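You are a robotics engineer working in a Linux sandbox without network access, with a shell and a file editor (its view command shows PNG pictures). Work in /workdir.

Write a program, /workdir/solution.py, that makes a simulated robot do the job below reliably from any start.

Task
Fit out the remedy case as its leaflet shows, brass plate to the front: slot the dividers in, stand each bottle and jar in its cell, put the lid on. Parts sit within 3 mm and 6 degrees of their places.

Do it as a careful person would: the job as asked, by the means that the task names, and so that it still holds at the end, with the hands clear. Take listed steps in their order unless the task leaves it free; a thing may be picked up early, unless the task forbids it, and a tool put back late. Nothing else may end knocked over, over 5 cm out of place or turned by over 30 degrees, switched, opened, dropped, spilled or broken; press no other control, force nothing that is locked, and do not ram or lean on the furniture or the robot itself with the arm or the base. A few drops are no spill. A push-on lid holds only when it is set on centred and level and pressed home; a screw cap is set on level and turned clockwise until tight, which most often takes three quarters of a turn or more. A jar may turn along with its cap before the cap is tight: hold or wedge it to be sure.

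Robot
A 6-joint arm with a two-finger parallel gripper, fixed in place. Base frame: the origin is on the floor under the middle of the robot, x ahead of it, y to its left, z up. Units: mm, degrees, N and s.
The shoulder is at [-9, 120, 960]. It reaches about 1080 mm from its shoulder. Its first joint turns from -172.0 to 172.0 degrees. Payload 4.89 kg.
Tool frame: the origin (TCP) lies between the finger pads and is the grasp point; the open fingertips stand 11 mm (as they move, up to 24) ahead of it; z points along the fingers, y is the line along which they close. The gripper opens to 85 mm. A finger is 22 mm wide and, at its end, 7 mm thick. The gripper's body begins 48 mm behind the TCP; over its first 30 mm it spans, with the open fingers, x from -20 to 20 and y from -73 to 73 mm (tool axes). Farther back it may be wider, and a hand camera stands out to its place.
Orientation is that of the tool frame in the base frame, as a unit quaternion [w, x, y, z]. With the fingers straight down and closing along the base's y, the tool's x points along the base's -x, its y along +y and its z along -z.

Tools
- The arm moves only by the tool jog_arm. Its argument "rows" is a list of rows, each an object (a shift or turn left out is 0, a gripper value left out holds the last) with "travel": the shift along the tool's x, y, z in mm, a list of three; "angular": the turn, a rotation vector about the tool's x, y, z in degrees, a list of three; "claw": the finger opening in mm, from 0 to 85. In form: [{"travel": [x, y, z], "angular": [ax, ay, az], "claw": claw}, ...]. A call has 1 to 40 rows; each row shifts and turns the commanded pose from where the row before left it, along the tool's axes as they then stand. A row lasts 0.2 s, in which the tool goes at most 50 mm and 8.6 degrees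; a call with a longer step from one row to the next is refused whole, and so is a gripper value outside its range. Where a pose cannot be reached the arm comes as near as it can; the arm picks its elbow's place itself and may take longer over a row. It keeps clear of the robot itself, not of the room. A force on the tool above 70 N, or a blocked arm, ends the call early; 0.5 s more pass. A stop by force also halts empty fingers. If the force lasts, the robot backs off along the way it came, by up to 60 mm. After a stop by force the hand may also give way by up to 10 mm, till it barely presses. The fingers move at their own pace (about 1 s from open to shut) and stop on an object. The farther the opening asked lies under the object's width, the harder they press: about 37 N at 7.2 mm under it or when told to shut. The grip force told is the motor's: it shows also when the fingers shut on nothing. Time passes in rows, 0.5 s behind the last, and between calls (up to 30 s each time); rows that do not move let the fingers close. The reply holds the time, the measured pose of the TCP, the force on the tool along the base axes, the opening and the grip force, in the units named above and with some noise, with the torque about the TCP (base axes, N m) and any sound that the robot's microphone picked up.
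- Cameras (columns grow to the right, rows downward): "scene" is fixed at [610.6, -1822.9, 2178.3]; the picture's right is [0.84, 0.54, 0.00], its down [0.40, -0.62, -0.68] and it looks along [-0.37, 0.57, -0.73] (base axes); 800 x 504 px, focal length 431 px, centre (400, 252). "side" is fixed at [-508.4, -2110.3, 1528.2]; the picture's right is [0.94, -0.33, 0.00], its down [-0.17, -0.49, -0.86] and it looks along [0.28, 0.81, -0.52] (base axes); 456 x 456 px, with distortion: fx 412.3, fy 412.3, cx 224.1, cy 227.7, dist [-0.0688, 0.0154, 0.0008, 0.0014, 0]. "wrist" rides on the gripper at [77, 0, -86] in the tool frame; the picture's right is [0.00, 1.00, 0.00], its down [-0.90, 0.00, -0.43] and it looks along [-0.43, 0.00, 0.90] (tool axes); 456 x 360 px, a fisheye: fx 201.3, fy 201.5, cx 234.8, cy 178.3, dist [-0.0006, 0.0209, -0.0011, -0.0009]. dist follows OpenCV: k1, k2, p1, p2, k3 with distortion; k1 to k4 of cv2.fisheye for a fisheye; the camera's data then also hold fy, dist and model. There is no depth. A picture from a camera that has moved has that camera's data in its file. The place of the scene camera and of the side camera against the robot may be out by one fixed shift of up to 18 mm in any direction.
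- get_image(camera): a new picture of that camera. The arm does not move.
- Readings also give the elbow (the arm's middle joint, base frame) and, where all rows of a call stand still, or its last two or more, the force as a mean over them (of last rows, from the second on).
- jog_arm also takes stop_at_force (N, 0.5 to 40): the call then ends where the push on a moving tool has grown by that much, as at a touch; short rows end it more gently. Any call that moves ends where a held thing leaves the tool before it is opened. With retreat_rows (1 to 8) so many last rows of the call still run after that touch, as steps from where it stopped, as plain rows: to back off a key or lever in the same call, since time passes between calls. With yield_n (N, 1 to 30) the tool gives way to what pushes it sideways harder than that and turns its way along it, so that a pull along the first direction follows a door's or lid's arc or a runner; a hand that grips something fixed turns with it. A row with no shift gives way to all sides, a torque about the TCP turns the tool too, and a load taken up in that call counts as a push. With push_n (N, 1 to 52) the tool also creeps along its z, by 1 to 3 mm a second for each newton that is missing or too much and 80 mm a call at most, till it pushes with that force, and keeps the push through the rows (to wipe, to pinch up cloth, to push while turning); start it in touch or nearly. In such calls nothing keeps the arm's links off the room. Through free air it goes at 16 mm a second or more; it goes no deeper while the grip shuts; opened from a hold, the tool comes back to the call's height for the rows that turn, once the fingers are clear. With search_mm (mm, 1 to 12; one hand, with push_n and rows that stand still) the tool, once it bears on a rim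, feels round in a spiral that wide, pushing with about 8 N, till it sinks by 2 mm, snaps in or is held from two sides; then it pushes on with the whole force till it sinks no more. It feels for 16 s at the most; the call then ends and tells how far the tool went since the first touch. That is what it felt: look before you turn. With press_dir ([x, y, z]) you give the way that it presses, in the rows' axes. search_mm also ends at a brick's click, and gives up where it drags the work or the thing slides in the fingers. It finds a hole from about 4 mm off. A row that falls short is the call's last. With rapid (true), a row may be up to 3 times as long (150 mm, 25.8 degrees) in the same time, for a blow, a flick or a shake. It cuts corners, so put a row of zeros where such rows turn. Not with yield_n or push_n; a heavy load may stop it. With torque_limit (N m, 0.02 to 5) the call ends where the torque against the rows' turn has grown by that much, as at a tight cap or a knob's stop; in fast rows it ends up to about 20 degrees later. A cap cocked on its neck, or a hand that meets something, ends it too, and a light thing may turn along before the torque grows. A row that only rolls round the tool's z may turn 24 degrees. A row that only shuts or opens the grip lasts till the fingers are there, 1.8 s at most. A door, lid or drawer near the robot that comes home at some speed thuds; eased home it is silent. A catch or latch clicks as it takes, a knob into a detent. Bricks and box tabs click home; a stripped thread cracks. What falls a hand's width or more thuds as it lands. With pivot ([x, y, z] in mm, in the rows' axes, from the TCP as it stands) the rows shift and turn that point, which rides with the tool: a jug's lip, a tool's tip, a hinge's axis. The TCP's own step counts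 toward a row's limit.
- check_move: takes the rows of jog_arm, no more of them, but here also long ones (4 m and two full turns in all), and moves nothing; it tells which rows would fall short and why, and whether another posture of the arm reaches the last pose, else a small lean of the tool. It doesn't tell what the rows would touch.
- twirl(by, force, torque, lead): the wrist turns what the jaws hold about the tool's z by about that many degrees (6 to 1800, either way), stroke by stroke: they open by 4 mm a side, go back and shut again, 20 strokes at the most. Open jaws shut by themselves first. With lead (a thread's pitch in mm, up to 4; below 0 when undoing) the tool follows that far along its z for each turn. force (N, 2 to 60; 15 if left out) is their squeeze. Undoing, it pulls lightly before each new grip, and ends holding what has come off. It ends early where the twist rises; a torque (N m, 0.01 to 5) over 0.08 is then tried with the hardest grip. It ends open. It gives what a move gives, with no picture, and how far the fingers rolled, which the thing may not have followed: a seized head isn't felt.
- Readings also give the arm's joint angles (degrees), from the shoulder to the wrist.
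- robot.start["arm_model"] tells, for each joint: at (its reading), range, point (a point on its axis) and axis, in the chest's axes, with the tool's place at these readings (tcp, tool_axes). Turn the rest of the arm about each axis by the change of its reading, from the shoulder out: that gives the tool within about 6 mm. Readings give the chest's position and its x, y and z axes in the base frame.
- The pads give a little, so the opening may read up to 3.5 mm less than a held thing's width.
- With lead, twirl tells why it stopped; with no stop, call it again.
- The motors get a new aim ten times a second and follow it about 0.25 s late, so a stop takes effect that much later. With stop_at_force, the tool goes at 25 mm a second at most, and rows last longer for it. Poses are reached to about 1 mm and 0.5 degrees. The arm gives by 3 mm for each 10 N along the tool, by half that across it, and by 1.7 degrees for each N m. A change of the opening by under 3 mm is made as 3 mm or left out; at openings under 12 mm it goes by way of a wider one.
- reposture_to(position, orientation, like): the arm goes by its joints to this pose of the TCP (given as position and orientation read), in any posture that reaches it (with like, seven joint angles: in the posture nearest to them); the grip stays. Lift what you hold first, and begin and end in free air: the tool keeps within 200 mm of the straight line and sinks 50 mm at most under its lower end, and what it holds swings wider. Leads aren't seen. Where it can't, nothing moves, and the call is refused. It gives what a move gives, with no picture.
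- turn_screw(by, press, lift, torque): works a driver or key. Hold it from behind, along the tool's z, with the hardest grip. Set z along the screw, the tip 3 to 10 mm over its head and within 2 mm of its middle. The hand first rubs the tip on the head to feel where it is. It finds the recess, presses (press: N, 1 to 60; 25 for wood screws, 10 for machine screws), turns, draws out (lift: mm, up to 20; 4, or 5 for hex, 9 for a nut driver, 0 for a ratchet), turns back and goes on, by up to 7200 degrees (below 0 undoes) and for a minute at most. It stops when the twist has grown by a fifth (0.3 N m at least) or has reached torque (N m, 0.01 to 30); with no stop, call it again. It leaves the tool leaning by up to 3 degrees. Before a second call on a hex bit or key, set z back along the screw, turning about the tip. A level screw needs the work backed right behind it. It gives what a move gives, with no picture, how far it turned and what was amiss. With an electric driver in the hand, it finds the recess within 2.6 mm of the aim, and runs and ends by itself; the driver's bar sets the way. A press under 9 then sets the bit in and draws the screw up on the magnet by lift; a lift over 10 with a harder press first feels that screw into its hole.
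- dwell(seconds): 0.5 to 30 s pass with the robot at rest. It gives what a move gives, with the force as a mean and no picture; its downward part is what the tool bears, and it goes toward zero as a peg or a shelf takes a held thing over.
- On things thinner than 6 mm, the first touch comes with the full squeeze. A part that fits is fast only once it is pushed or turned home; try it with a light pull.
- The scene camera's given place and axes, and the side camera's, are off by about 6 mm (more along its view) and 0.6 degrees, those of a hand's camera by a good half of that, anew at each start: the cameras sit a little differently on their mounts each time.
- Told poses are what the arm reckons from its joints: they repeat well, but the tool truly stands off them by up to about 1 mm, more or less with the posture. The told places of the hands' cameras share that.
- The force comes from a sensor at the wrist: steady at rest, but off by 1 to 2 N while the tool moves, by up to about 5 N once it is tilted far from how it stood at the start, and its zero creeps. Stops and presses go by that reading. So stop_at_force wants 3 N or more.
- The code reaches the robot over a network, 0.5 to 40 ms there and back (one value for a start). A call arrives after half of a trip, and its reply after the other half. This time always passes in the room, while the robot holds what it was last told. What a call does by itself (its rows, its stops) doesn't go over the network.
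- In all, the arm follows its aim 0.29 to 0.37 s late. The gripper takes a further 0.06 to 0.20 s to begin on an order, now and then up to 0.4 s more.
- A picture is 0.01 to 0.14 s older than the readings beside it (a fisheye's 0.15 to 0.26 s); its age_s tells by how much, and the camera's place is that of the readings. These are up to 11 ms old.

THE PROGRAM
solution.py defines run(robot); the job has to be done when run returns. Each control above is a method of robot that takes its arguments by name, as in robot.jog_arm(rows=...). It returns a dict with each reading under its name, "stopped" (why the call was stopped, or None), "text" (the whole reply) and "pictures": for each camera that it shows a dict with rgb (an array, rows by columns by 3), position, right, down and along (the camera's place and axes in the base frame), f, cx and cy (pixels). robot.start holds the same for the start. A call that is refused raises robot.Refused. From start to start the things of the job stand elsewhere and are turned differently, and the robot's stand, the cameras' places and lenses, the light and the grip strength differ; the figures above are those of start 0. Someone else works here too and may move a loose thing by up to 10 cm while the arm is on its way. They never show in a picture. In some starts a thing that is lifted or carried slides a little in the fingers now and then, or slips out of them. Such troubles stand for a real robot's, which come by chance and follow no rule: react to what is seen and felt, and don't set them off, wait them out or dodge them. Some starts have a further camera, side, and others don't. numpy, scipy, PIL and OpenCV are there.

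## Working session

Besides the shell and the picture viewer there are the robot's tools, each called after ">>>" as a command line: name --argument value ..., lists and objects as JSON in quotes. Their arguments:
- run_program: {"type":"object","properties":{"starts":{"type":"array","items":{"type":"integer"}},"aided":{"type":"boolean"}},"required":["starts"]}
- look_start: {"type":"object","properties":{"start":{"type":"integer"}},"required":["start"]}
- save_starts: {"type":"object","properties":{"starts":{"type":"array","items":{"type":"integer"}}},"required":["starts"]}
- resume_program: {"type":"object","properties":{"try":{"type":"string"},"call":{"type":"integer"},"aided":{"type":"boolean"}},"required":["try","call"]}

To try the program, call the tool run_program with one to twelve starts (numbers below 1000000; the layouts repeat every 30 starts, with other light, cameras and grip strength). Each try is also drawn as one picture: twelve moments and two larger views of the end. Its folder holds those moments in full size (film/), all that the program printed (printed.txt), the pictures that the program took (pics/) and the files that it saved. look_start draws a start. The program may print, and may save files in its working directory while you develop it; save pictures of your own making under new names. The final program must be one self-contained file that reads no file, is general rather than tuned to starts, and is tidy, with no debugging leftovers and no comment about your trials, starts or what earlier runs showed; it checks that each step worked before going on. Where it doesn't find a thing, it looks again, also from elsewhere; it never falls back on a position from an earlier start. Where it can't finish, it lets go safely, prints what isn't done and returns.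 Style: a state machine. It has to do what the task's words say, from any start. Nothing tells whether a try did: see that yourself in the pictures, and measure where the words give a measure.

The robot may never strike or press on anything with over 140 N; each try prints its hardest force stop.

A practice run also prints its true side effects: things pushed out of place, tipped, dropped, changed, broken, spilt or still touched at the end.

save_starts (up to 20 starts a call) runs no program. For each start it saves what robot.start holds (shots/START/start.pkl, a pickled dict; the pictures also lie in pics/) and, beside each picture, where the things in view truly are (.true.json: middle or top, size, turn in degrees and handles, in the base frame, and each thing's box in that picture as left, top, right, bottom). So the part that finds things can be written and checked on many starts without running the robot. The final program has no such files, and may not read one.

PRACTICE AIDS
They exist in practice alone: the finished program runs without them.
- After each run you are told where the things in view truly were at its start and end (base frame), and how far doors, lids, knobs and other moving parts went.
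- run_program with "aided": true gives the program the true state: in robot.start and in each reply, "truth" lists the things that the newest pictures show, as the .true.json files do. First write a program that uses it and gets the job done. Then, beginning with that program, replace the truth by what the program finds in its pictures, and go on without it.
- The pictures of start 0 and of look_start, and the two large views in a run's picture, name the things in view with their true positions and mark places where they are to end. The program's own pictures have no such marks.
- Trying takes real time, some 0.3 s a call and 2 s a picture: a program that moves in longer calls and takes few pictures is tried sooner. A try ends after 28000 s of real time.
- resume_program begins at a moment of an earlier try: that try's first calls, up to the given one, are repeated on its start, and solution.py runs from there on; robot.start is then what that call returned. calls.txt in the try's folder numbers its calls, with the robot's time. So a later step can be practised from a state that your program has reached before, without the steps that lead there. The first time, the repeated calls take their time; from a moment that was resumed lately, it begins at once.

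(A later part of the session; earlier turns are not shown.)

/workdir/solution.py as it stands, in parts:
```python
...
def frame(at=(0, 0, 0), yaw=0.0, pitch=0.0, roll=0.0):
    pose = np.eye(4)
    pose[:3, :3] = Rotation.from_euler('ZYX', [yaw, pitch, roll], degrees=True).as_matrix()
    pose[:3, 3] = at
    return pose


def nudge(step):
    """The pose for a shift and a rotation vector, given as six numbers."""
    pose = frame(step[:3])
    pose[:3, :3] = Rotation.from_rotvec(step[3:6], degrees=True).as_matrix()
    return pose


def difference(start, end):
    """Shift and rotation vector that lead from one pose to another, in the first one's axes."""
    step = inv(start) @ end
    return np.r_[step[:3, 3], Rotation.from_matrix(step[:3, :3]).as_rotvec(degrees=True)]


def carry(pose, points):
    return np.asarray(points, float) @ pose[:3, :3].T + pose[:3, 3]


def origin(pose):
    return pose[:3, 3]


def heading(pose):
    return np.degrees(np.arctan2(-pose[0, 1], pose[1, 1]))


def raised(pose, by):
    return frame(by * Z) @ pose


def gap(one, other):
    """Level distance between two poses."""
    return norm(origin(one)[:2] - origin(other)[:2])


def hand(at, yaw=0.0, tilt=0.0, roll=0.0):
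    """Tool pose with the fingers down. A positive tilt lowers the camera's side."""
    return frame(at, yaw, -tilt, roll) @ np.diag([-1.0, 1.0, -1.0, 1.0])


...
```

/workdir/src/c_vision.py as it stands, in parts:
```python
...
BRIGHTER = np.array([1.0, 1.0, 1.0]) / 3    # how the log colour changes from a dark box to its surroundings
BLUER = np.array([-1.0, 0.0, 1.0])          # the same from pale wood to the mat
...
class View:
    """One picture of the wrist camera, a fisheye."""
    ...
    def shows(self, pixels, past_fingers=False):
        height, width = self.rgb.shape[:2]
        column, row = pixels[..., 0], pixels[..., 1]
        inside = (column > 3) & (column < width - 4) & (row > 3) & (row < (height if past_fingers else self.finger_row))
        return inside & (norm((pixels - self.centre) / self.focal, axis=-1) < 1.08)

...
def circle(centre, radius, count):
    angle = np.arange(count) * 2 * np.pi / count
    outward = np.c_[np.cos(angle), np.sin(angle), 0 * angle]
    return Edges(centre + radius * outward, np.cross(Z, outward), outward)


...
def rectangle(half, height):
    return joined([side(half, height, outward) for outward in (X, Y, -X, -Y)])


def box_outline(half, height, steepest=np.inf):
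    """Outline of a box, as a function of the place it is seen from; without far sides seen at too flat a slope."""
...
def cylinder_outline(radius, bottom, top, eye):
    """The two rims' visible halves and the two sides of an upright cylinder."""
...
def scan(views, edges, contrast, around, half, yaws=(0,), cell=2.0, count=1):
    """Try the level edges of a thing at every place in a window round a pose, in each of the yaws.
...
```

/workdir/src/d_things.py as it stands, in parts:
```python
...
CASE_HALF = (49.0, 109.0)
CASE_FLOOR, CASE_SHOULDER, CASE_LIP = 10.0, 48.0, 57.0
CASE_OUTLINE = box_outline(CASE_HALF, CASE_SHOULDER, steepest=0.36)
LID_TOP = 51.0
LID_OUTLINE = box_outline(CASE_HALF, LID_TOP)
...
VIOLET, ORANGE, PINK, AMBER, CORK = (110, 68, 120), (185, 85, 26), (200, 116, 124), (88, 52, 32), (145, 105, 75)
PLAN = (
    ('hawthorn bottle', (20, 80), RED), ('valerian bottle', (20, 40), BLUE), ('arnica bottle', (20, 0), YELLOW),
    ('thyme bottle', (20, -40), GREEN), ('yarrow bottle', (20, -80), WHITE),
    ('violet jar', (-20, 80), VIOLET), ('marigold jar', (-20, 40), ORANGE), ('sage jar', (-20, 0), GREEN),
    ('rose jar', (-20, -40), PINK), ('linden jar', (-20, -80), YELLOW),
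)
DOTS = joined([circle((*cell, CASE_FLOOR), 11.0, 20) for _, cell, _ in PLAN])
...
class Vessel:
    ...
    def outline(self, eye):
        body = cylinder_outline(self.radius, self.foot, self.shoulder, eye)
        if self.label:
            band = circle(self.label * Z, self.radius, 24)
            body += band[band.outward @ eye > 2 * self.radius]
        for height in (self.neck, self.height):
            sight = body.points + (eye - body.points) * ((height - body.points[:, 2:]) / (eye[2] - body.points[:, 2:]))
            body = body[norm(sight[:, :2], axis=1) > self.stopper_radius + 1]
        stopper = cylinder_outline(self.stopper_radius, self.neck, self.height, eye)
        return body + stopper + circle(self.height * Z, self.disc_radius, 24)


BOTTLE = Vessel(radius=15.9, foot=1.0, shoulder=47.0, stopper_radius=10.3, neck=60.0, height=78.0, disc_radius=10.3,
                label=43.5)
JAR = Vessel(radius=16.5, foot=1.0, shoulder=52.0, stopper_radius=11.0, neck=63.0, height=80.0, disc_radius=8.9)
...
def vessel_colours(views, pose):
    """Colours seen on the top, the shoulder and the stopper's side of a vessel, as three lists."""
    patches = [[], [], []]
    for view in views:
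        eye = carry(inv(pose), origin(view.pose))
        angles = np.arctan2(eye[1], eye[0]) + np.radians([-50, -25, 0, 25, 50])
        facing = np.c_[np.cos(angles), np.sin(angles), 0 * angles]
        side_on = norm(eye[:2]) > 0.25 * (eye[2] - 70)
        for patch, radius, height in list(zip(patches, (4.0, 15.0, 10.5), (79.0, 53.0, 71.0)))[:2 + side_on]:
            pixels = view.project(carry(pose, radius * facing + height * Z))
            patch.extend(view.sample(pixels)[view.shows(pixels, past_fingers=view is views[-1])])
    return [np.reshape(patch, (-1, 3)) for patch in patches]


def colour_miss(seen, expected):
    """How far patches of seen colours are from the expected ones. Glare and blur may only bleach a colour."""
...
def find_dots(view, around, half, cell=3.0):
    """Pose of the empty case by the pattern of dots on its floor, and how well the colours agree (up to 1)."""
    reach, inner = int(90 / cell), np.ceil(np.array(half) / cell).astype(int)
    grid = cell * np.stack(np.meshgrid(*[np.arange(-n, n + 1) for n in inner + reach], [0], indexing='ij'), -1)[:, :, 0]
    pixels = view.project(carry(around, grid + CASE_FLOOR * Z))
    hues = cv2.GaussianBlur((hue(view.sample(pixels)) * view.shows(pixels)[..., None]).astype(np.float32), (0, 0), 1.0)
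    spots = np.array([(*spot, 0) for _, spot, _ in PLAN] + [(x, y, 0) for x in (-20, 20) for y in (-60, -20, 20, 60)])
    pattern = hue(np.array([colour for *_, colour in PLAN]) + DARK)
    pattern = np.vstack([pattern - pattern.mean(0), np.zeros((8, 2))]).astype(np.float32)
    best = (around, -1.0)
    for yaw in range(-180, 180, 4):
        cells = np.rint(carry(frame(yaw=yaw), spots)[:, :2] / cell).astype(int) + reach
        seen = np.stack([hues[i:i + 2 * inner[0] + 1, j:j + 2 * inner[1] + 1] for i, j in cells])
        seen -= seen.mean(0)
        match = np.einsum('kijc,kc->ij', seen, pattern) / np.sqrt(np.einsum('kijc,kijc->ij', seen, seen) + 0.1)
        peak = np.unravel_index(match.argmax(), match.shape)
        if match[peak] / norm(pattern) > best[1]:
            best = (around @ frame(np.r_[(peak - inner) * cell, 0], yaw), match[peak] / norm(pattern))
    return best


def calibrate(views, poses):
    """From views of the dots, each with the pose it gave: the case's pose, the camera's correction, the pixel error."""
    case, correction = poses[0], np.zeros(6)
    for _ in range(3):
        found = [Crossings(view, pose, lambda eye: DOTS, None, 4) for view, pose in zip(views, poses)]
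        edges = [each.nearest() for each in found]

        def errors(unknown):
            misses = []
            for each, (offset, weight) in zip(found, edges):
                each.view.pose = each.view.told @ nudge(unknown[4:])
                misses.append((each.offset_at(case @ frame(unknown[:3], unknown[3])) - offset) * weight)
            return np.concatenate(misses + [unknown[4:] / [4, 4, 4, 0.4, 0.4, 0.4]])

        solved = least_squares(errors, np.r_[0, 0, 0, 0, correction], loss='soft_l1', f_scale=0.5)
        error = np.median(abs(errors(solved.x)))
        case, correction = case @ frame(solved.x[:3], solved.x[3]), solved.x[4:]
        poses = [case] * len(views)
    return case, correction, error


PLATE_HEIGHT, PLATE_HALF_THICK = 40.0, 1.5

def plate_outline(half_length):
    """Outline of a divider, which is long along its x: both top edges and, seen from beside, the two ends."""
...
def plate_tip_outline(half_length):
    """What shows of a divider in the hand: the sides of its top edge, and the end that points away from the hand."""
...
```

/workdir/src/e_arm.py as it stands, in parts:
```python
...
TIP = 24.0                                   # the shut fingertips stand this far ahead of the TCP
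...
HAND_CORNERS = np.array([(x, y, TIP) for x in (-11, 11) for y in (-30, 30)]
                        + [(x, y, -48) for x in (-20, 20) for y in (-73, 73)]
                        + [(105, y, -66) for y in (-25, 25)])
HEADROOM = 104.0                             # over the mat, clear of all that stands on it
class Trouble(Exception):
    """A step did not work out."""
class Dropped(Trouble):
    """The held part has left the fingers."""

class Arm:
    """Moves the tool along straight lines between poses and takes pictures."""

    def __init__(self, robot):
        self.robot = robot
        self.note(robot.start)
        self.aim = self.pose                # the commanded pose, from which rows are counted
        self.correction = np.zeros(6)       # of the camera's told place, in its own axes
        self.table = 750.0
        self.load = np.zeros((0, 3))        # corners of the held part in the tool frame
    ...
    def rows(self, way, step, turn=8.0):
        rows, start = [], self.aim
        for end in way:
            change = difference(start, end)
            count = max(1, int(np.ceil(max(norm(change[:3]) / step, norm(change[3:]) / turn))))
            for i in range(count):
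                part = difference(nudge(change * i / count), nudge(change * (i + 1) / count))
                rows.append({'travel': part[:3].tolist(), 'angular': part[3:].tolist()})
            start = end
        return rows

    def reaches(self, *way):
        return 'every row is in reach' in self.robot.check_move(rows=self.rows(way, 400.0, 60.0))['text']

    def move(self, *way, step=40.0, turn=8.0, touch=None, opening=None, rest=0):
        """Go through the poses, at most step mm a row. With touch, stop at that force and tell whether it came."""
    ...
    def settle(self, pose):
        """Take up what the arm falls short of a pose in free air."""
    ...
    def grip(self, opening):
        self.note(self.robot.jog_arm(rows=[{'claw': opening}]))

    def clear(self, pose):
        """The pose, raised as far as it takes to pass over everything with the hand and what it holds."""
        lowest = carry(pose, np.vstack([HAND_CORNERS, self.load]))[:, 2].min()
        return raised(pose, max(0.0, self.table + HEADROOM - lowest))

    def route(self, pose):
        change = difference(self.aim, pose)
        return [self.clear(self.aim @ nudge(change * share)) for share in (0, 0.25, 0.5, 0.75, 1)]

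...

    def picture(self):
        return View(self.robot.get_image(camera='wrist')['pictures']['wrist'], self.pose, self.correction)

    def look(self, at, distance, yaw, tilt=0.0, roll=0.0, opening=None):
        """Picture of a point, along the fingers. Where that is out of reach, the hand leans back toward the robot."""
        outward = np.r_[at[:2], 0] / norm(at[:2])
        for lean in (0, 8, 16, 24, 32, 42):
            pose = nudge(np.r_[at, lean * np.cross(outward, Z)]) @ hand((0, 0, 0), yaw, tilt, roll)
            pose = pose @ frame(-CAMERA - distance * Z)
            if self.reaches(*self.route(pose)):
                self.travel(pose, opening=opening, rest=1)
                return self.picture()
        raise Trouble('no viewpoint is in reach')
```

```bash
cd /workdir/src; python - <<'E'
s=open('e_arm.py').read()
a=s.index("    def route(self"); b=s.index("    def picture")
s=s[:a]+'''    def route(self, pose, *beyond):
        """A way over everything to the place above a pose, from which the further poses are in reach; or None."""
        change = difference(self.aim, pose)
        for detour in (0.0, 70.0):
            way = [self.clear(self.aim @ nudge(change * share)) for share in (0, 0.25, 0.5, 0.75, 1)]
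            way[1:4] = [drawn_back(each, detour) for each in way[1:4]]
            if self.reaches(*way, *beyond):
                return way
        return None

    def travel(self, pose, **options):
        way = self.route(pose)
        if way is None:
            raise Trouble('there is no way to a pose')
        self.move(*way, **options)

'''+s[b:]
s=s.replace('''        outward = np.r_[at[:2], 0] / norm(at[:2])
        for lean in (0, 8, 16, 24, 32, 42):''','''        outward = np.r_[at[:2], 0] / norm(at[:2])
        for lean in (0, 8, 16, 24, 32, 42):''')
s=s.replace('''            if self.reaches(*self.route(pose)):
                self.travel(pose, opening=opening, rest=1)
                return self.picture()
''','''            way = self.route(pose)
            if way:
                self.move(*way, opening=opening, rest=1)
                return self.picture()
''')
s=s.replace('''class Arm:
''','''class Missing(Trouble):
    """A thing is not where it was expected."""


def drawn_back(pose, by):
    """The pose, shifted toward the robot."""
    return frame(-by * np.r_[origin(pose)[:2], 0] / norm(origin(pose)[:2])) @ pose


class Arm:
''')
s=s.replace('''        rows, start = [], self.aim
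        for end in way:
            change = difference(start, end)
            count = max(1, int(np.ceil(max(norm(change[:3]) / step, norm(change[3:]) / turn))))
            for i in range(count):
                part = difference(nudge(change * i / count), nudge(change * (i + 1) / count))
                rows.append({'travel': part[:3].tolist(), 'angular': part[3:].tolist()})
            start = end
        return rows
''','''        rows, start = [], self.aim
        for end in way:
            change = difference(start, end)
            count = int(np.ceil(max(norm(change[:3]) / step, norm(change[3:]) / turn) - 1e-4))
            for i in range(count):
                part = difference(nudge(change * i / count), nudge(change * (i + 1) / count))
                rows.append({'travel': part[:3].tolist(), 'angular': part[3:].tolist()})
            start = end
        return rows or [{}]
''')
s=s.replace('''        return 'every row is in reach' in self.robot.check_move(rows=self.rows(way, 400.0, 60.0))['text']''','''        rows = self.rows(way, 400.0, 60.0)
        return 'every row is in reach' in self.robot.check_move(rows=rows)['text']''')
open('e_arm.py','w').write(s)
s=open('d_things.py').read()
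s=s.replace("Vessel:","VesselShape:").replace("= Vessel(","= VesselShape(")
s=s.replace('''        stopper = cylinder_outline(self.stopper_radius, self.neck, self.height, eye)
        return body + stopper + circle(self.height * Z, self.disc_radius, 24)
''','''        return body + self.top_outline(eye)

    def top_outline(self, eye):
        stopper = cylinder_outline(self.stopper_radius, self.neck, self.height, eye)
        return stopper + circle(self.height * Z, self.disc_radius, 24)
''')
s=s.replace('''the case's pose, the camera's correction, the pixel error."""''','''the case's pose and the camera's correction."""''')
s=s.replace("        error = np.median(abs(errors(solved.x)))\n","").replace("return case, correction, error","return case, correction")
s=s.replace("view.shows(pixels, past_fingers=view is views[-1])","view.shows(pixels)")
b=s.index("PLATE_HEIGHT, PLATE")
s=s[:b]+'''def find_box(views, half, height, contrast, around, window, yaws):
    """Boxes of this size in a window round a pose, as (share of the outline found, pose), the best first."""
    found = []
    for guess, _ in scan(views, rectangle(half, height) + rectangle(half, 0), contrast, around, window, yaws, count=6):
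        correction, share = fit(views, guess, box_outline(half, height), contrast, (8, 8, 0, 0, 0, 3))
        found.append((share, guess @ correction))
    return sorted(found, key=lambda each: -each[0])


'''+s[b:]
open('d_things.py','w').write(s)
E
cat > f_parts.py <<'E'

# ---------------------------------------------------------------------------------------------- parts

class Part:
    """A part of the job: where it is, where it belongs, and how it is seen, held and put in."""
    approach_opening = 20.0      # of the fingers round the part
    shut = 0.0                   # opening asked for to hold it
    well_in = 15.0               # this near its seat, it is guided the rest of the way
    seating_force = 5.0
    second_tries = ()            # shifts to try, one after another, where it does not go in

    def __init__(self, name, goal, half, height, width):
        self.name, self.goal, self.height, self.width = name, goal, height, width
        self.corners = np.array([(x, y, 0) for x in (-half[0], half[0]) for y in (-half[1], half[1])])
        self.pose = None         # where it stands, or stood when it was picked up
        self.done = False
        self.setbacks = 0

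    def top(self, pose):
        return carry(pose, self.height * Z)

    def show_pose(self, seat):
        """Where it is held for a last look before it goes in."""
        return seat

    def enter(self, arm, seat, held):
        """Bring it into the mouth of its seat. Gives the seat as felt, or None if it is blocked."""
        entry = raised(seat, CASE_LIP + 6 + arm.table - origin(seat)[2]) @ inv(held)
        if arm.move(entry, step=5.0, touch=5.0):
            return None
        arm.settle(entry)
        return seat


class Divider(Part):
    second_tries = ((0, 0.8), (0, -0.8), (1.5, 0), (-1.5, 0), (0, 1.5), (0, -1.5))

    def __init__(self, name, goal, half_length, rack, slot, grip_choices):
        super().__init__(name, goal, (half_length, PLATE_HALF_THICK), PLATE_HEIGHT, 3.2)
        self.half_length, self.rack, self.slot, self.grip_choices = half_length, rack, slot, grip_choices
        self.outline = plate_outline(half_length)

    def look(self, arm):
        return arm.look(self.top(self.pose), 150.0, heading(self.pose), opening=self.approach_opening)

    def measure(self, views):
        correction, share = fit(views, self.pose, self.outline, None, (0, 3, 0, 0, 0, 1.5))
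        return self.pose @ correction if share > 0.4 else None

    def grips(self, others):
        """Deep grips that leave the fingers inside one cell of the case."""
        for along, tilt in self.grip_choices:
            slope, across = np.tan(np.radians(abs(tilt))), 22 * np.cos(np.radians(tilt))
            depth = min(24.0, (32 - across) / max(slope, 1e-3))
            toward_camera = 1.0 if tilt >= 0 else -1.0
            lowest_corner = (along + toward_camera * (depth * slope - across) / 2, 0, self.height - depth)
            yield hand(lowest_corner, 0, tilt) @ frame((-11 * toward_camera, 0, -TIP))

    def show_pose(self, seat):
        return seat @ frame((self.half_length - 20, 0, 0)) if self.half_length > 50 else seat @ frame((15, 0, 0))

    def measure_held(self, view, pose):
        correction, share = fit([view], pose, plate_tip_outline(self.half_length), DARKER, (3, 1.5, 2, 0, 1, 0),
                                pivot=(0, 0, 30))
        return correction if share > 0.4 else None

    def enter(self, arm, seat, held):
        """Dip the near end behind the lip, bring it up to the wall, and only then lower the far end."""
        dip = 6.0
        slant = np.degrees(np.arcsin(8.0 / self.half_length))

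        def tool(inward, rise, slant):
            at_lip = (inward - self.half_length, 0, CASE_LIP - CASE_FLOOR + rise)
            return seat @ frame(at_lip, pitch=-slant) @ frame((self.half_length, 0, -dip)) @ inv(held)

        entry = tool(2.5, dip + 6, slant)
        if arm.move(arm.clear(entry), step=20.0) or arm.move(entry, step=5.0, touch=5.0):
            return None
        arm.settle(entry)
        if arm.move(tool(2.5, 0, slant), step=1.5, touch=4.0):
            return None
        if arm.move(tool(-1.0, 0, slant), step=0.5, touch=4.0):
            seat = seat @ frame(difference(tool(-1.0, 0, slant) @ held, arm.pose @ held)[0] * X)
        way = [tool(-1.0, 0, slant * share) for share in (0.5, 0)] + [tool(0.0, -5, 0)]
        return None if arm.move(*way, step=1.5, turn=slant / 10, touch=5.0) else seat

    def measure_seated(self, views, seat):
        return fit(views, seat, self.outline, None, (0, 1.5, 6, 0, 3, 0), pivot=(0, 0, PLATE_HEIGHT))


class Vessel(Part):
    approach_opening = 40.0
    shut = 10.0
    well_in = 28.0
    second_tries = ((2, 0), (-2, 0), (0, 2), (0, -2), (4, 0), (-4, 0))

    def __init__(self, name, cell, colour):
        is_bottle = name.endswith('bottle')
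        self.shape = BOTTLE if is_bottle else JAR
        self.colours = (colour, AMBER, colour) if is_bottle else (colour, colour, CORK)
        super().__init__(name, frame((*cell, CASE_FLOOR)), (17, 17), self.shape.height, 2 * self.shape.stopper_radius)

    def look(self, arm):
        return arm.look(self.top(self.pose @ frame((-15, 0, 0))), 150.0, heading(self.pose),
                        opening=self.approach_opening)

    def measure(self, views):
        correction, share = fit(views, self.pose, self.shape.outline, None, (6, 6, 0, 0, 0, 0), past_fingers=True)
        pose = self.pose @ correction
        return pose if share > 0.38 and colour_miss(vessel_colours(views, pose), self.colours) < 0.3 else None

    def grips(self, others):
        """By the stopper, with the fingers turned away from close neighbours."""
        def room(yaw):
            fingers = carry(self.pose @ frame(yaw=yaw), [(0, 28, 0), (0, -28, 0)])[:, :2]
            return min([28.0] + [norm(fingers - origin(other)[:2], axis=1).min() for other in others])

        for tilt in (0, 10):
            yaw = max((0, 30, -30, 60, -60, 90), key=room)
            yield hand((0, 0, self.height - 16), yaw, tilt) @ frame(-TIP * Z)

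    def measure_held(self, view, pose):
        correction, share = fit([view], pose, self.shape.outline, None, (3, 1.5, 5, 1.5, 6, 0),
                                pivot=(0, 0, self.height - 8), past_fingers=True)
        return correction if share > 0.35 else None

    def measure_seated(self, views, seat):
        return fit(views, seat, self.shape.top_outline, None, (4, 4, 6, 0, 0, 0))


class Lid(Part):
    approach_opening = 40.0
    well_in = 4.5
    seating_force = 12.0
    second_tries = ((0, 0), (1.2, 0), (-1.2, 0), (0, 1.2), (0, -1.2), (2.4, 0), (-2.4, 0))

    def __init__(self):
        super().__init__('lid', frame(CASE_SHOULDER * Z), CASE_HALF, 87.0, 12.0)

    def look(self, arm):
        return arm.look(carry(self.pose, (0, 0, LID_TOP)), 240.0, heading(self.pose) - 90, opening=self.approach_opening)

    def measure(self, views):
        correction, share = fit(views, self.pose, LID_OUTLINE, BRIGHTER, (6, 6, 0, 0, 0, 3))
        return self.pose @ correction if share > 0.45 else None

    def grips(self, others):
        """By the handle, a round bar, so the hand may lean toward the robot."""
        for lean in (0, 10, 20):
            yield frame((0, 0, self.height - 6), pitch=-lean) @ hand((0, 0, 0), -90) @ frame((0, 0, 18 - TIP))

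    def measure_held(self, view, pose):
        correction, share = fit([view], pose, LID_OUTLINE, None, (3, 5, 5, 5, 5, 3), pivot=(0, 0, self.height - 6))
        return correction if share > 0.55 else None

    def measure_seated(self, views, seat):
        return fit(views, seat, LID_OUTLINE, None, (3, 3, 5, 2, 3, 2), pivot=(0, 0, LID_TOP))


@dataclass
class Rack:
    """A wooden block with slots for dividers; usual is where it tends to stand beside the case."""
    half: tuple
    height: float
    usual: tuple
    pose: np.ndarray = None


def all_parts():
    """The parts in the leaflet's order."""
    short_rack, long_rack = Rack((49.5, 76.0), 13.0, (36, 250, 0)), Rack((12.5, 109.0), 12.0, (128, 250, 0))
    short_grips = ((14, 0), (14, 10), (14, 20))
    long_grips = ((0, 0), (0, -20), (40, -20), (0, -35), (40, -35), (40, -45))
    parts = [Divider(f'short divider {n + 1}', frame((0, y, CASE_FLOOR)), 40.5, short_rack, frame((0, y, 3)), short_grips)
             for n, y in enumerate((-60, -20, 20, 60))]
    parts.append(Divider('long divider', frame(CASE_FLOOR * Z, -90), 100.5, long_rack, frame(3 * Z, -90), long_grips))
    return parts + [Vessel(*entry) for entry in PLAN] + [Lid()]

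E
sed -i "s/^BLUER = /DARKER = None\nBLUER = /" c_vision.py
cat > g_job.py <<'E'

# -------------------------------------------------------------------------------------- state machine

WORK_AREA = frame((700, 100, 750))      # about the middle of the table's part that the arm reaches
MOST_SETBACKS = 8                       # for one part


class Job:
    """Each state is a method that does one step, checks it and gives the next state."""

    def __init__(self, robot):
        self.arm = Arm(robot)
        self.parts = all_parts()
        self.part = self.parts[0]
        self.case = None
        self.held = None        # pose of the held part in the tool frame
        self.misses = 0         # how often the held part has not gone in
        self.seat_gap = 0.0     # how far above its seat the part was let go

    def run(self):
        state = self.find_case
        while state:
            try:
                state = state()
            except (Trouble, self.arm.robot.Refused) as trouble:
                state = self.after_trouble(state, trouble)

    def after_trouble(self, state, trouble):
        print(f'{self.part.name}: {trouble}')
        self.part.setbacks += 1
        if state == self.give_up:
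            return self.report
        if isinstance(trouble, Dropped):
            self.hold(None)
        if self.part.setbacks > MOST_SETBACKS:
            return self.give_up
        if self.case is None:
            return self.find_case
        if self.held is not None:
            return self.put_back
        return self.search if isinstance(trouble, Missing) else self.start_over

    # ---- the case

    def find_case(self):
        """Find the case by its dots, and look at them from six sides to learn how the camera sits on the hand."""
        arm = self.arm
        for x, y in ((0, 0), (0, 300), (0, -300), (-200, 0)):
            view = arm.look(carry(WORK_AREA, (x - 80, y, 0)), 470.0, 0.0, opening=85.0)
            guess, match = find_dots(view, WORK_AREA @ frame((x, y, 0)), (300, 480))
            if match > 0.6:
                break
        else:
            raise Missing('the case is not to be seen')
        views, poses = [], []
        for distance, yaw, tilt, roll in ((260, 0, 0, 0), (220, 0, -18, 0), (200, 0, 18, 0), (205, 90, 0, 0),
                                          (230, 0, 0, 20), (205, -90, 0, 0)):
            arm.table = origin(guess)[2] + (0 if poses else 10)
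            view = arm.look(carry(guess, CASE_FLOOR * Z), distance, heading(guess) + yaw, tilt, roll)
            pose, _ = find_dots(view, guess, (40, 40))
            correction, share = fit([view], pose, lambda eye: DOTS, None, (4, 4, 12, 0, 0, 4))
            if share > 0.55:
                views.append(view)
                poses.append(pose @ correction)
                guess = poses[0]
        if len(views) < 5 or max(gap(pose, guess) for pose in poses) > 20:
            raise Missing('the dots in the case are not clear')
        self.case, arm.correction = calibrate(views, poses)
        arm.table = origin(self.case)[2]
        return self.next_part

    def watch_case(self):
        """Measure the case, which is loose, from above both ends. Gives the two views."""
        arm = self.arm
        for _ in range(3):
            views = [arm.look(carry(self.case, (-5, y, CASE_SHOULDER)), 185.0, heading(self.case)) for y in (70, -70)]
            correction, share = fit(views, self.case, CASE_OUTLINE, BRIGHTER, (4, 4, 0, 0, 0, 2))
            if share > 0.45:
                self.case = self.case @ correction
                return views
            views = [arm.look(carry(self.case, (-20, y, 0)), 380.0, heading(self.case)) for y in (70, -70)]
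            found = find_box(views, CASE_HALF, CASE_SHOULDER, BRIGHTER, self.case, (110, 110), range(-45, 46, 3))
            if found[0][0] > 0.35:
                self.case = found[0][1]
        raise Trouble('the case is not to be seen')

    # ---- finding a part

    def next_part(self):
        waiting = [part for part in self.parts if not part.done]
        if not waiting:
            return self.report
        self.part = waiting[0]
        return self.search if self.part.pose is None else self.locate

    def start_over(self):
        """Free the hand and look again where the part was."""
        self.arm.grip(max(self.arm.opening, self.part.width + 8))
        self.rise()
        return self.search if self.part.pose is None else self.locate

    def search(self):
        """Look over the part's usual place, and more widely if it is not there."""
        survey = {Divider: self.survey_racks, Vessel: self.survey_vessels, Lid: self.survey_lid}[type(self.part)]
        self.rise()
        self.part.pose = None
        for wide in (False, True):
            survey(wide)
            if self.part.pose is not None:
                return self.locate
        raise Missing('it is not to be seen')

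    def views_round(self, x, y, height):
        """Three views of a place beside the case, from other spots after each setback."""
        turn = frame((min(x, 20), y, 0), yaw=20 * self.part.setbacks)
        return [self.arm.look(carry(self.case @ turn, spot), height, heading(self.case))
                for spot in ((-35, -70, 0), (40, 0, 0), (-35, 70, 0))]

    def survey_racks(self, wide):
        rack = self.part.rack
        around = self.case @ frame(rack.usual)
        views = [self.arm.look(carry(around, (x, y, 0)), 360.0 if wide else 250.0, heading(self.case) + yaw)
                 for x, y, yaw in ((0, -60, -90), (-30, 0, 0 if rack.usual[0] < 80 else -90), (0, 60, -90))]
        share, pose = find_box(views, rack.half, rack.height, BLUER, around, (130, 130) if wide else (25, 25),
                               range(-45, 46, 3) if wide else range(-9, 10, 3))[0]
        if share > 0.3:
            rack.pose = pose
            for part in self.parts:
                if getattr(part, 'rack', None) is rack and not part.done:
                    part.pose = pose @ part.slot

    def survey_vessels(self, wide):
        """Find all bottles and jars that stand beside the case, and tell them apart by their colours."""
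        waiting = [part for part in self.parts if isinstance(part, Vessel) and not part.done]
        places = [(-70, 260), (-60, -255)]
        if wide:
            places += [(-190, -255), (80, -255), (-60, -430), (-130, 0), (110, 0), (-190, 260), (80, 260), (-70, 430)]
        found = []
        for x, y in places:
            views = self.views_round(x, y, 310.0)
            for guess, _ in scan(views, circle(79.5 * Z, 10.2, 24), None, self.case @ frame((x, y, 0)), (135, 170),
                                 cell=1.5, count=16):
                correction, share = max((fit(views, guess, shape.outline, None, (5, 5, 0, 0, 0, 0))
                                         for shape in (BOTTLE, JAR)), key=lambda each: each[1])
                colours = vessel_colours(views, guess @ correction)
                costs = [colour_miss(colours, part.colours) + 0.5 * max(0.0, 0.55 - share) for part in waiting]
                if np.any(abs(carry(inv(self.case), origin(guess))[:2]) > CASE_HALF):
                    found.append((np.array(costs), guess @ correction))
        distinct = []
        for costs, pose in sorted(found, key=lambda each: each[0].min()):
            if all(gap(pose, other) > 25 for _, other in distinct):
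                distinct.append((costs, pose))
        costs = np.minimum([costs for costs, _ in distinct], 0.2)
        for place, number in zip(*linear_sum_assignment(costs)):
            waiting[number].pose = distinct[place][1] if costs[place, number] < 0.2 else None

    def survey_lid(self, wide):
        for x, y in [(90, -255)] + wide * [(-80, -255), (60, -420), (-130, 0), (-80, 260)]:
            around = self.case @ frame((x, y, 0))
            views = self.views_round(x, y, 340.0)
            for share, pose in find_box(views, CASE_HALF, LID_TOP, BRIGHTER, around, (120, 120), range(-90, 90, 3)):
                if share > 0.55 and gap(pose, self.case) > 90:
                    self.part.pose = pose
                    return

    def locate(self):
        """Measure the part from close by, go over it, and make sure that it is still there."""
        arm, part = self.arm, self.part
        views = [part.look(arm)]
        self.measure(views)
        others = [other.pose for other in self.parts
                  if isinstance(other, Vessel) and other is not part and other.pose is not None]
        for self.grip in part.grips(others):
            way = self.way_to_grip()
            if way:
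                break
        else:
            raise Trouble('it is out of reach')
        arm.move(*way, opening=part.approach_opening)
        if arm.move(self.over_grip(), step=5.0, touch=6.0, rest=1):
            raise Missing('something is in the way over it')
        views.append(arm.picture())
        self.measure(views[1:])
        self.measure(views)
        return self.pick

    def measure(self, views):
        pose = self.part.measure(views)
        if pose is None:
            raise Missing('it is not where it was')
        self.part.pose = pose

    def over_grip(self):
        """The grip, raised till the fingertips are over the part."""
        tool = self.part.pose @ self.grip
        return raised(tool, self.part.top(self.part.pose)[2] + 10 - carry(tool, HAND_CORNERS)[:, 2].min())

    def way_to_grip(self):
        """A way to the place over the grip, if the grip and the lift from it are in reach with a little to spare."""
        tool = drawn_back(self.part.pose @ self.grip, -3.0)
        self.lift_height = self.arm.table + HEADROOM - origin(self.part.pose)[2]
        return self.arm.route(self.over_grip(), tool, raised(tool, self.lift_height))

    # ---- moving a part

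    def hold(self, held):
        self.held = held
        self.arm.load = np.zeros((0, 3)) if held is None else carry(held, self.part.corners)

    def rise(self):
        self.arm.move(self.arm.clear(self.arm.aim), step=15.0)

    def pick(self):
        arm, part = self.arm, self.part
        tool = part.pose @ self.grip
        arm.move(self.over_grip())
        if arm.move(tool, step=5.0, touch=6.0):
            raise Trouble('the fingers met something on the way down')
        arm.settle(tool)
        arm.grip(part.shut)
        if abs(arm.opening - part.width) > 2.0:
            arm.grip(part.approach_opening)
            raise Missing(f'the fingers shut to {arm.opening:.0f} mm')
        centred = arm.pose @ inv(self.grip)
        self.hold(inv(arm.pose) @ centred)
        self.misses = 0
        arm.move(raised(arm.aim, 30.0), step=7.5)
        self.rise()
        return self.insert

    def seat(self):
        """Where the held part belongs. A vessel is round: it goes in with the hand square to the case."""
        seat = self.case @ self.part.goal
        if isinstance(self.part, Vessel):
            seat = seat @ frame(yaw=-heading(self.grip))
        return seat

    def insert(self):
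        """Carry the part over its seat, see how it sits in the fingers, and lower it till it bears."""
        arm, part = self.arm, self.part
        arm.travel(part.show_pose(self.seat()) @ inv(self.held), step=30.0, rest=1)
        if arm.opening < part.width - 2.0:
            raise Dropped('the fingers are empty')
        correction = part.measure_held(arm.picture(), arm.pose @ self.held)
        held = self.held if correction is None else self.held @ correction
        shift = ((0, 0), *part.second_tries)[self.misses]
        seat = self.seat() @ frame((*shift, 0))
        arm.travel(seat @ inv(held), step=20.0)
        seat = part.enter(arm, seat, held)
        if seat is not None and arm.move(raised(seat, -6.0) @ inv(held), step=2.5, touch=part.seating_force):
            self.seat_gap = origin(arm.pose @ held)[2] - origin(seat)[2]
            if self.seat_gap < part.well_in:
                return self.release
        return self.draw_out

    def draw_out(self):
        """The part did not go in: lift it, make sure of the case and of the grip, and try again."""
        arm, part = self.arm, self.part
        print(f'{part.name}: it did not go in')
        arm.move(raised(arm.aim, 20.0), step=4.0)
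        self.rise()
        self.misses += 1
        if self.misses > len(part.second_tries):
            raise Trouble('it does not go in')
        if self.misses % 2 == 0 and not isinstance(part, Lid):
            self.watch_case()
        return self.level if isinstance(part, Divider) and self.misses % 2 else self.insert

    def level(self):
        """Press a divider's lower edge on the top of its rack, which turns it level in the fingers."""
        arm, part = self.arm, self.part
        stand = part.rack.pose @ part.slot @ frame((0, -7, part.rack.height - 3))
        arm.travel(stand @ inv(self.held), step=30.0)
        arm.move(raised(stand, 20.0) @ inv(self.held), step=5.0, touch=5.0)
        if not arm.move(raised(stand, -10.0) @ inv(self.held), step=1.5, touch=20.0):
            raise Trouble('the rack is not where it was')
        self.hold(inv(arm.pose) @ raised(arm.pose @ self.held, origin(stand)[2] - origin(arm.pose @ self.held)[2]))
        self.rise()
        return self.insert

    def release(self):
        self.arm.grip(self.part.width + 8)
        self.hold(None)
        self.rise()
        return self.verify

    def verify(self):
        """See that the part sits in its place."""
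        arm, part = self.arm, self.part
        if isinstance(part, Lid):
            views = [arm.look(carry(self.case, (-5, y, CASE_SHOULDER + LID_TOP)), 200.0, heading(self.case))
                     for y in (70, -70)]
        else:
            views = self.watch_case()
        correction, share = part.measure_seated(views, self.case @ part.goal)
        part.pose = self.case @ part.goal @ correction
        part.done = True
        return self.next_part

    # ---- the end

    def put_back(self):
        """Set the held part down where it was picked up."""
        arm, part = self.arm, self.part
        self.rise()
        arm.travel(part.pose @ inv(self.held), step=30.0)
        arm.move(raised(part.pose, -6.0) @ inv(self.held), step=2.5, touch=5.0)
        arm.grip(part.width + 8)
        self.hold(None)
        self.rise()
        self.watch_case()
        return self.locate

    def give_up(self):
        if self.held is not None:
            self.put_back()
        self.rise()
        return self.report

    def report(self):
        waiting = [part.name for part in self.parts if not part.done]
        print('Not done: ' + ', '.join(waiting) if waiting else 'The case is fitted out and its lid is on.')


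def run(robot):
    Job(robot).run()
E
cat > x_dev.py <<'E'

# ---- dev harness
import pickle, time
np.set_printoptions(precision=1, suppress=True, linewidth=200)
LOG=[]; DEV={'job':None,'state':'','truth':None,'lines':[]}
def say(*a): DEV['lines'].append(' '.join(str(x) for x in a))
def _things(t): return (t['things'] if isinstance(t,dict) else t) or []
def _picture(self):
    d=self.robot.get_image(camera='wrist'); j=DEV['job']; DEV['truth']=d.get('truth')
    LOG.append(dict(tag=DEV['state']+' '+j.part.name,p=self.pose[:3,3],R=self.pose[:3,:3],pic=d['pictures']['wrist'],opening=self.opening,truth=d.get('truth'),fix=self.correction,case=j.case,held=j.held,part=j.part.pose))
    return View(d['pictures']['wrist'],self.pose,self.correction)
Arm.picture=_picture
_note=Arm.note
def _n(self,reply): _note(self,reply); DEV['reply']=reply
Arm.note=_n
_move=Arm.move
def _m(self,*way,**k):
    try: r=_move(self,*way,**k)
    except Trouble as e:
        j=DEV['job']; say('  !',type(e).__name__,'t',DEV['reply']['clock'],'in',DEV['state'],'from pick',(self.pose[:3,3]-(j.part.pose@j.grip)[:3,3]) if j.part.pose is not None and hasattr(j,'grip') else ''); raise
    if r: say('   touch',k.get('touch'),'short of aim',(self.pose[:3,3]-way[-1][:3,3]),'F',np.array(DEV['reply']['ft_force']))
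    return r
Arm.move=_m
def truth_of(part,pose):
    if DEV['truth'] is None or pose is None: return ''
    key=part.name.split()[0]; c=carry(pose,part.height/2*Z)
    ts=[t for t in _things(DEV['truth']) if key in t['name']]
    if not ts: return 'unseen'
    t=min(ts,key=lambda t:norm(np.array(t['centre'])-c))
    return f"true {(np.array(t['centre'])-c)@pose[:3,:3]} tilt {t['tilt']}"
_fit=fit
def fit(views,poses,outline,contrast,spread,**k):
    c,q=_fit(views,poses,outline,contrast,spread,**k)
    if DEV['state'] not in('search','find_case'):
        j=DEV['job']; iscase=outline is CASE_OUTLINE
        say('   fit','#%d'%(len(LOG)-1),'case' if iscase else '',difference(np.eye(4),c),'%.2f'%q,'' if iscase else truth_of(j.part,np.broadcast_to(poses,(len(views),4,4))[-1]@c))
    return c,q
def _wrap(name):
    f=getattr(Job,name)
    def g(self):
        DEV['job']=self; DEV['state']=name; say(name,self.part.name,'t',DEV['reply']['clock'])
        r=f(self)
        if name=='find_case': say('  case',self.case[:3,3],heading(self.case),self.arm.correction)
        if name=='search': say('  ',[(p.name[:5],truth_of(p,p.pose)) for p in self.parts if p.pose is not None and not p.done and type(p) is type(self.part)])
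        if name=='locate': say('   grip',self.grip[:3,3],'tilt %.0f'%np.degrees(np.arccos(-self.grip[2,2])))
        if name=='insert': say('   gap %.1f'%self.seat_gap)
        return r
    setattr(Job,name,g)
for _s in 'find_case start_over search locate pick insert draw_out level release verify put_back give_up press stand_up take_out'.split():
    if hasattr(Job,_s): _wrap(_s)
def run(robot):
    try: Job(robot).run()
    finally:
        pickle.dump(LOG,open('log.pkl','wb')); open('dev.txt','w').write('\n'.join(DEV['lines'])+'\n')
E
cat > mk.sh <<'E'
#!/bin/bash
cd /workdir/src; cat [a-g]_*.py "$@" > ../solution.py; python -c "import ast;ast.parse(open('/workdir/solution.py').read())"
E
chmod +x mk.sh; ./mk.sh x_dev.py; sed -i 's/\[a-d\]_/[a-g]_/' lib.py; python -c "from lib import *; [print(g.round(2)[:3,3], carry(g,HAND_CORNERS[:4])[:,[0,2]].round(1).tolist()) for p in all_parts()[3:5] for g in p.grips([])]"
```

```text
[14.  0. 40.] [[25.0, 16.0], [25.0, 16.0], [3.0, 16.0], [3.0, 16.0]]
[11.95  0.   41.55] [[26.9, 19.8], [26.9, 19.8], [5.3, 16.0], [5.3, 16.0]]
[10.16  0.   42.31] [[28.7, 23.5], [28.7, 23.5], [8.0, 16.0], [8.0, 16.0]]
[ 0.  0. 40.] [[11.0, 16.0], [11.0, 16.0], [-11.0, 16.0], [-11.0, 16.0]]
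[ 3.84  0.   42.31] [[6.0, 16.0], [6.0, 16.0], [-14.7, 23.5], [-14.7, 23.5]]
[43.84  0.   42.31] [[46.0, 16.0], [46.0, 16.0], [25.3, 23.5], [25.3, 23.5]]
[ 6.78  0.   46.01] [[2.0, 20.0], [2.0, 20.0], [-16.0, 32.7], [-16.0, 32.7]]
[46.78  0.   46.01] [[42.0, 20.0], [42.0, 20.0], [24.0, 32.7], [24.0, 32.7]]
[48.75  0.   48.31] [[39.6, 23.6], [39.6, 23.6], [24.0, 39.1], [24.0, 39.1]]
```

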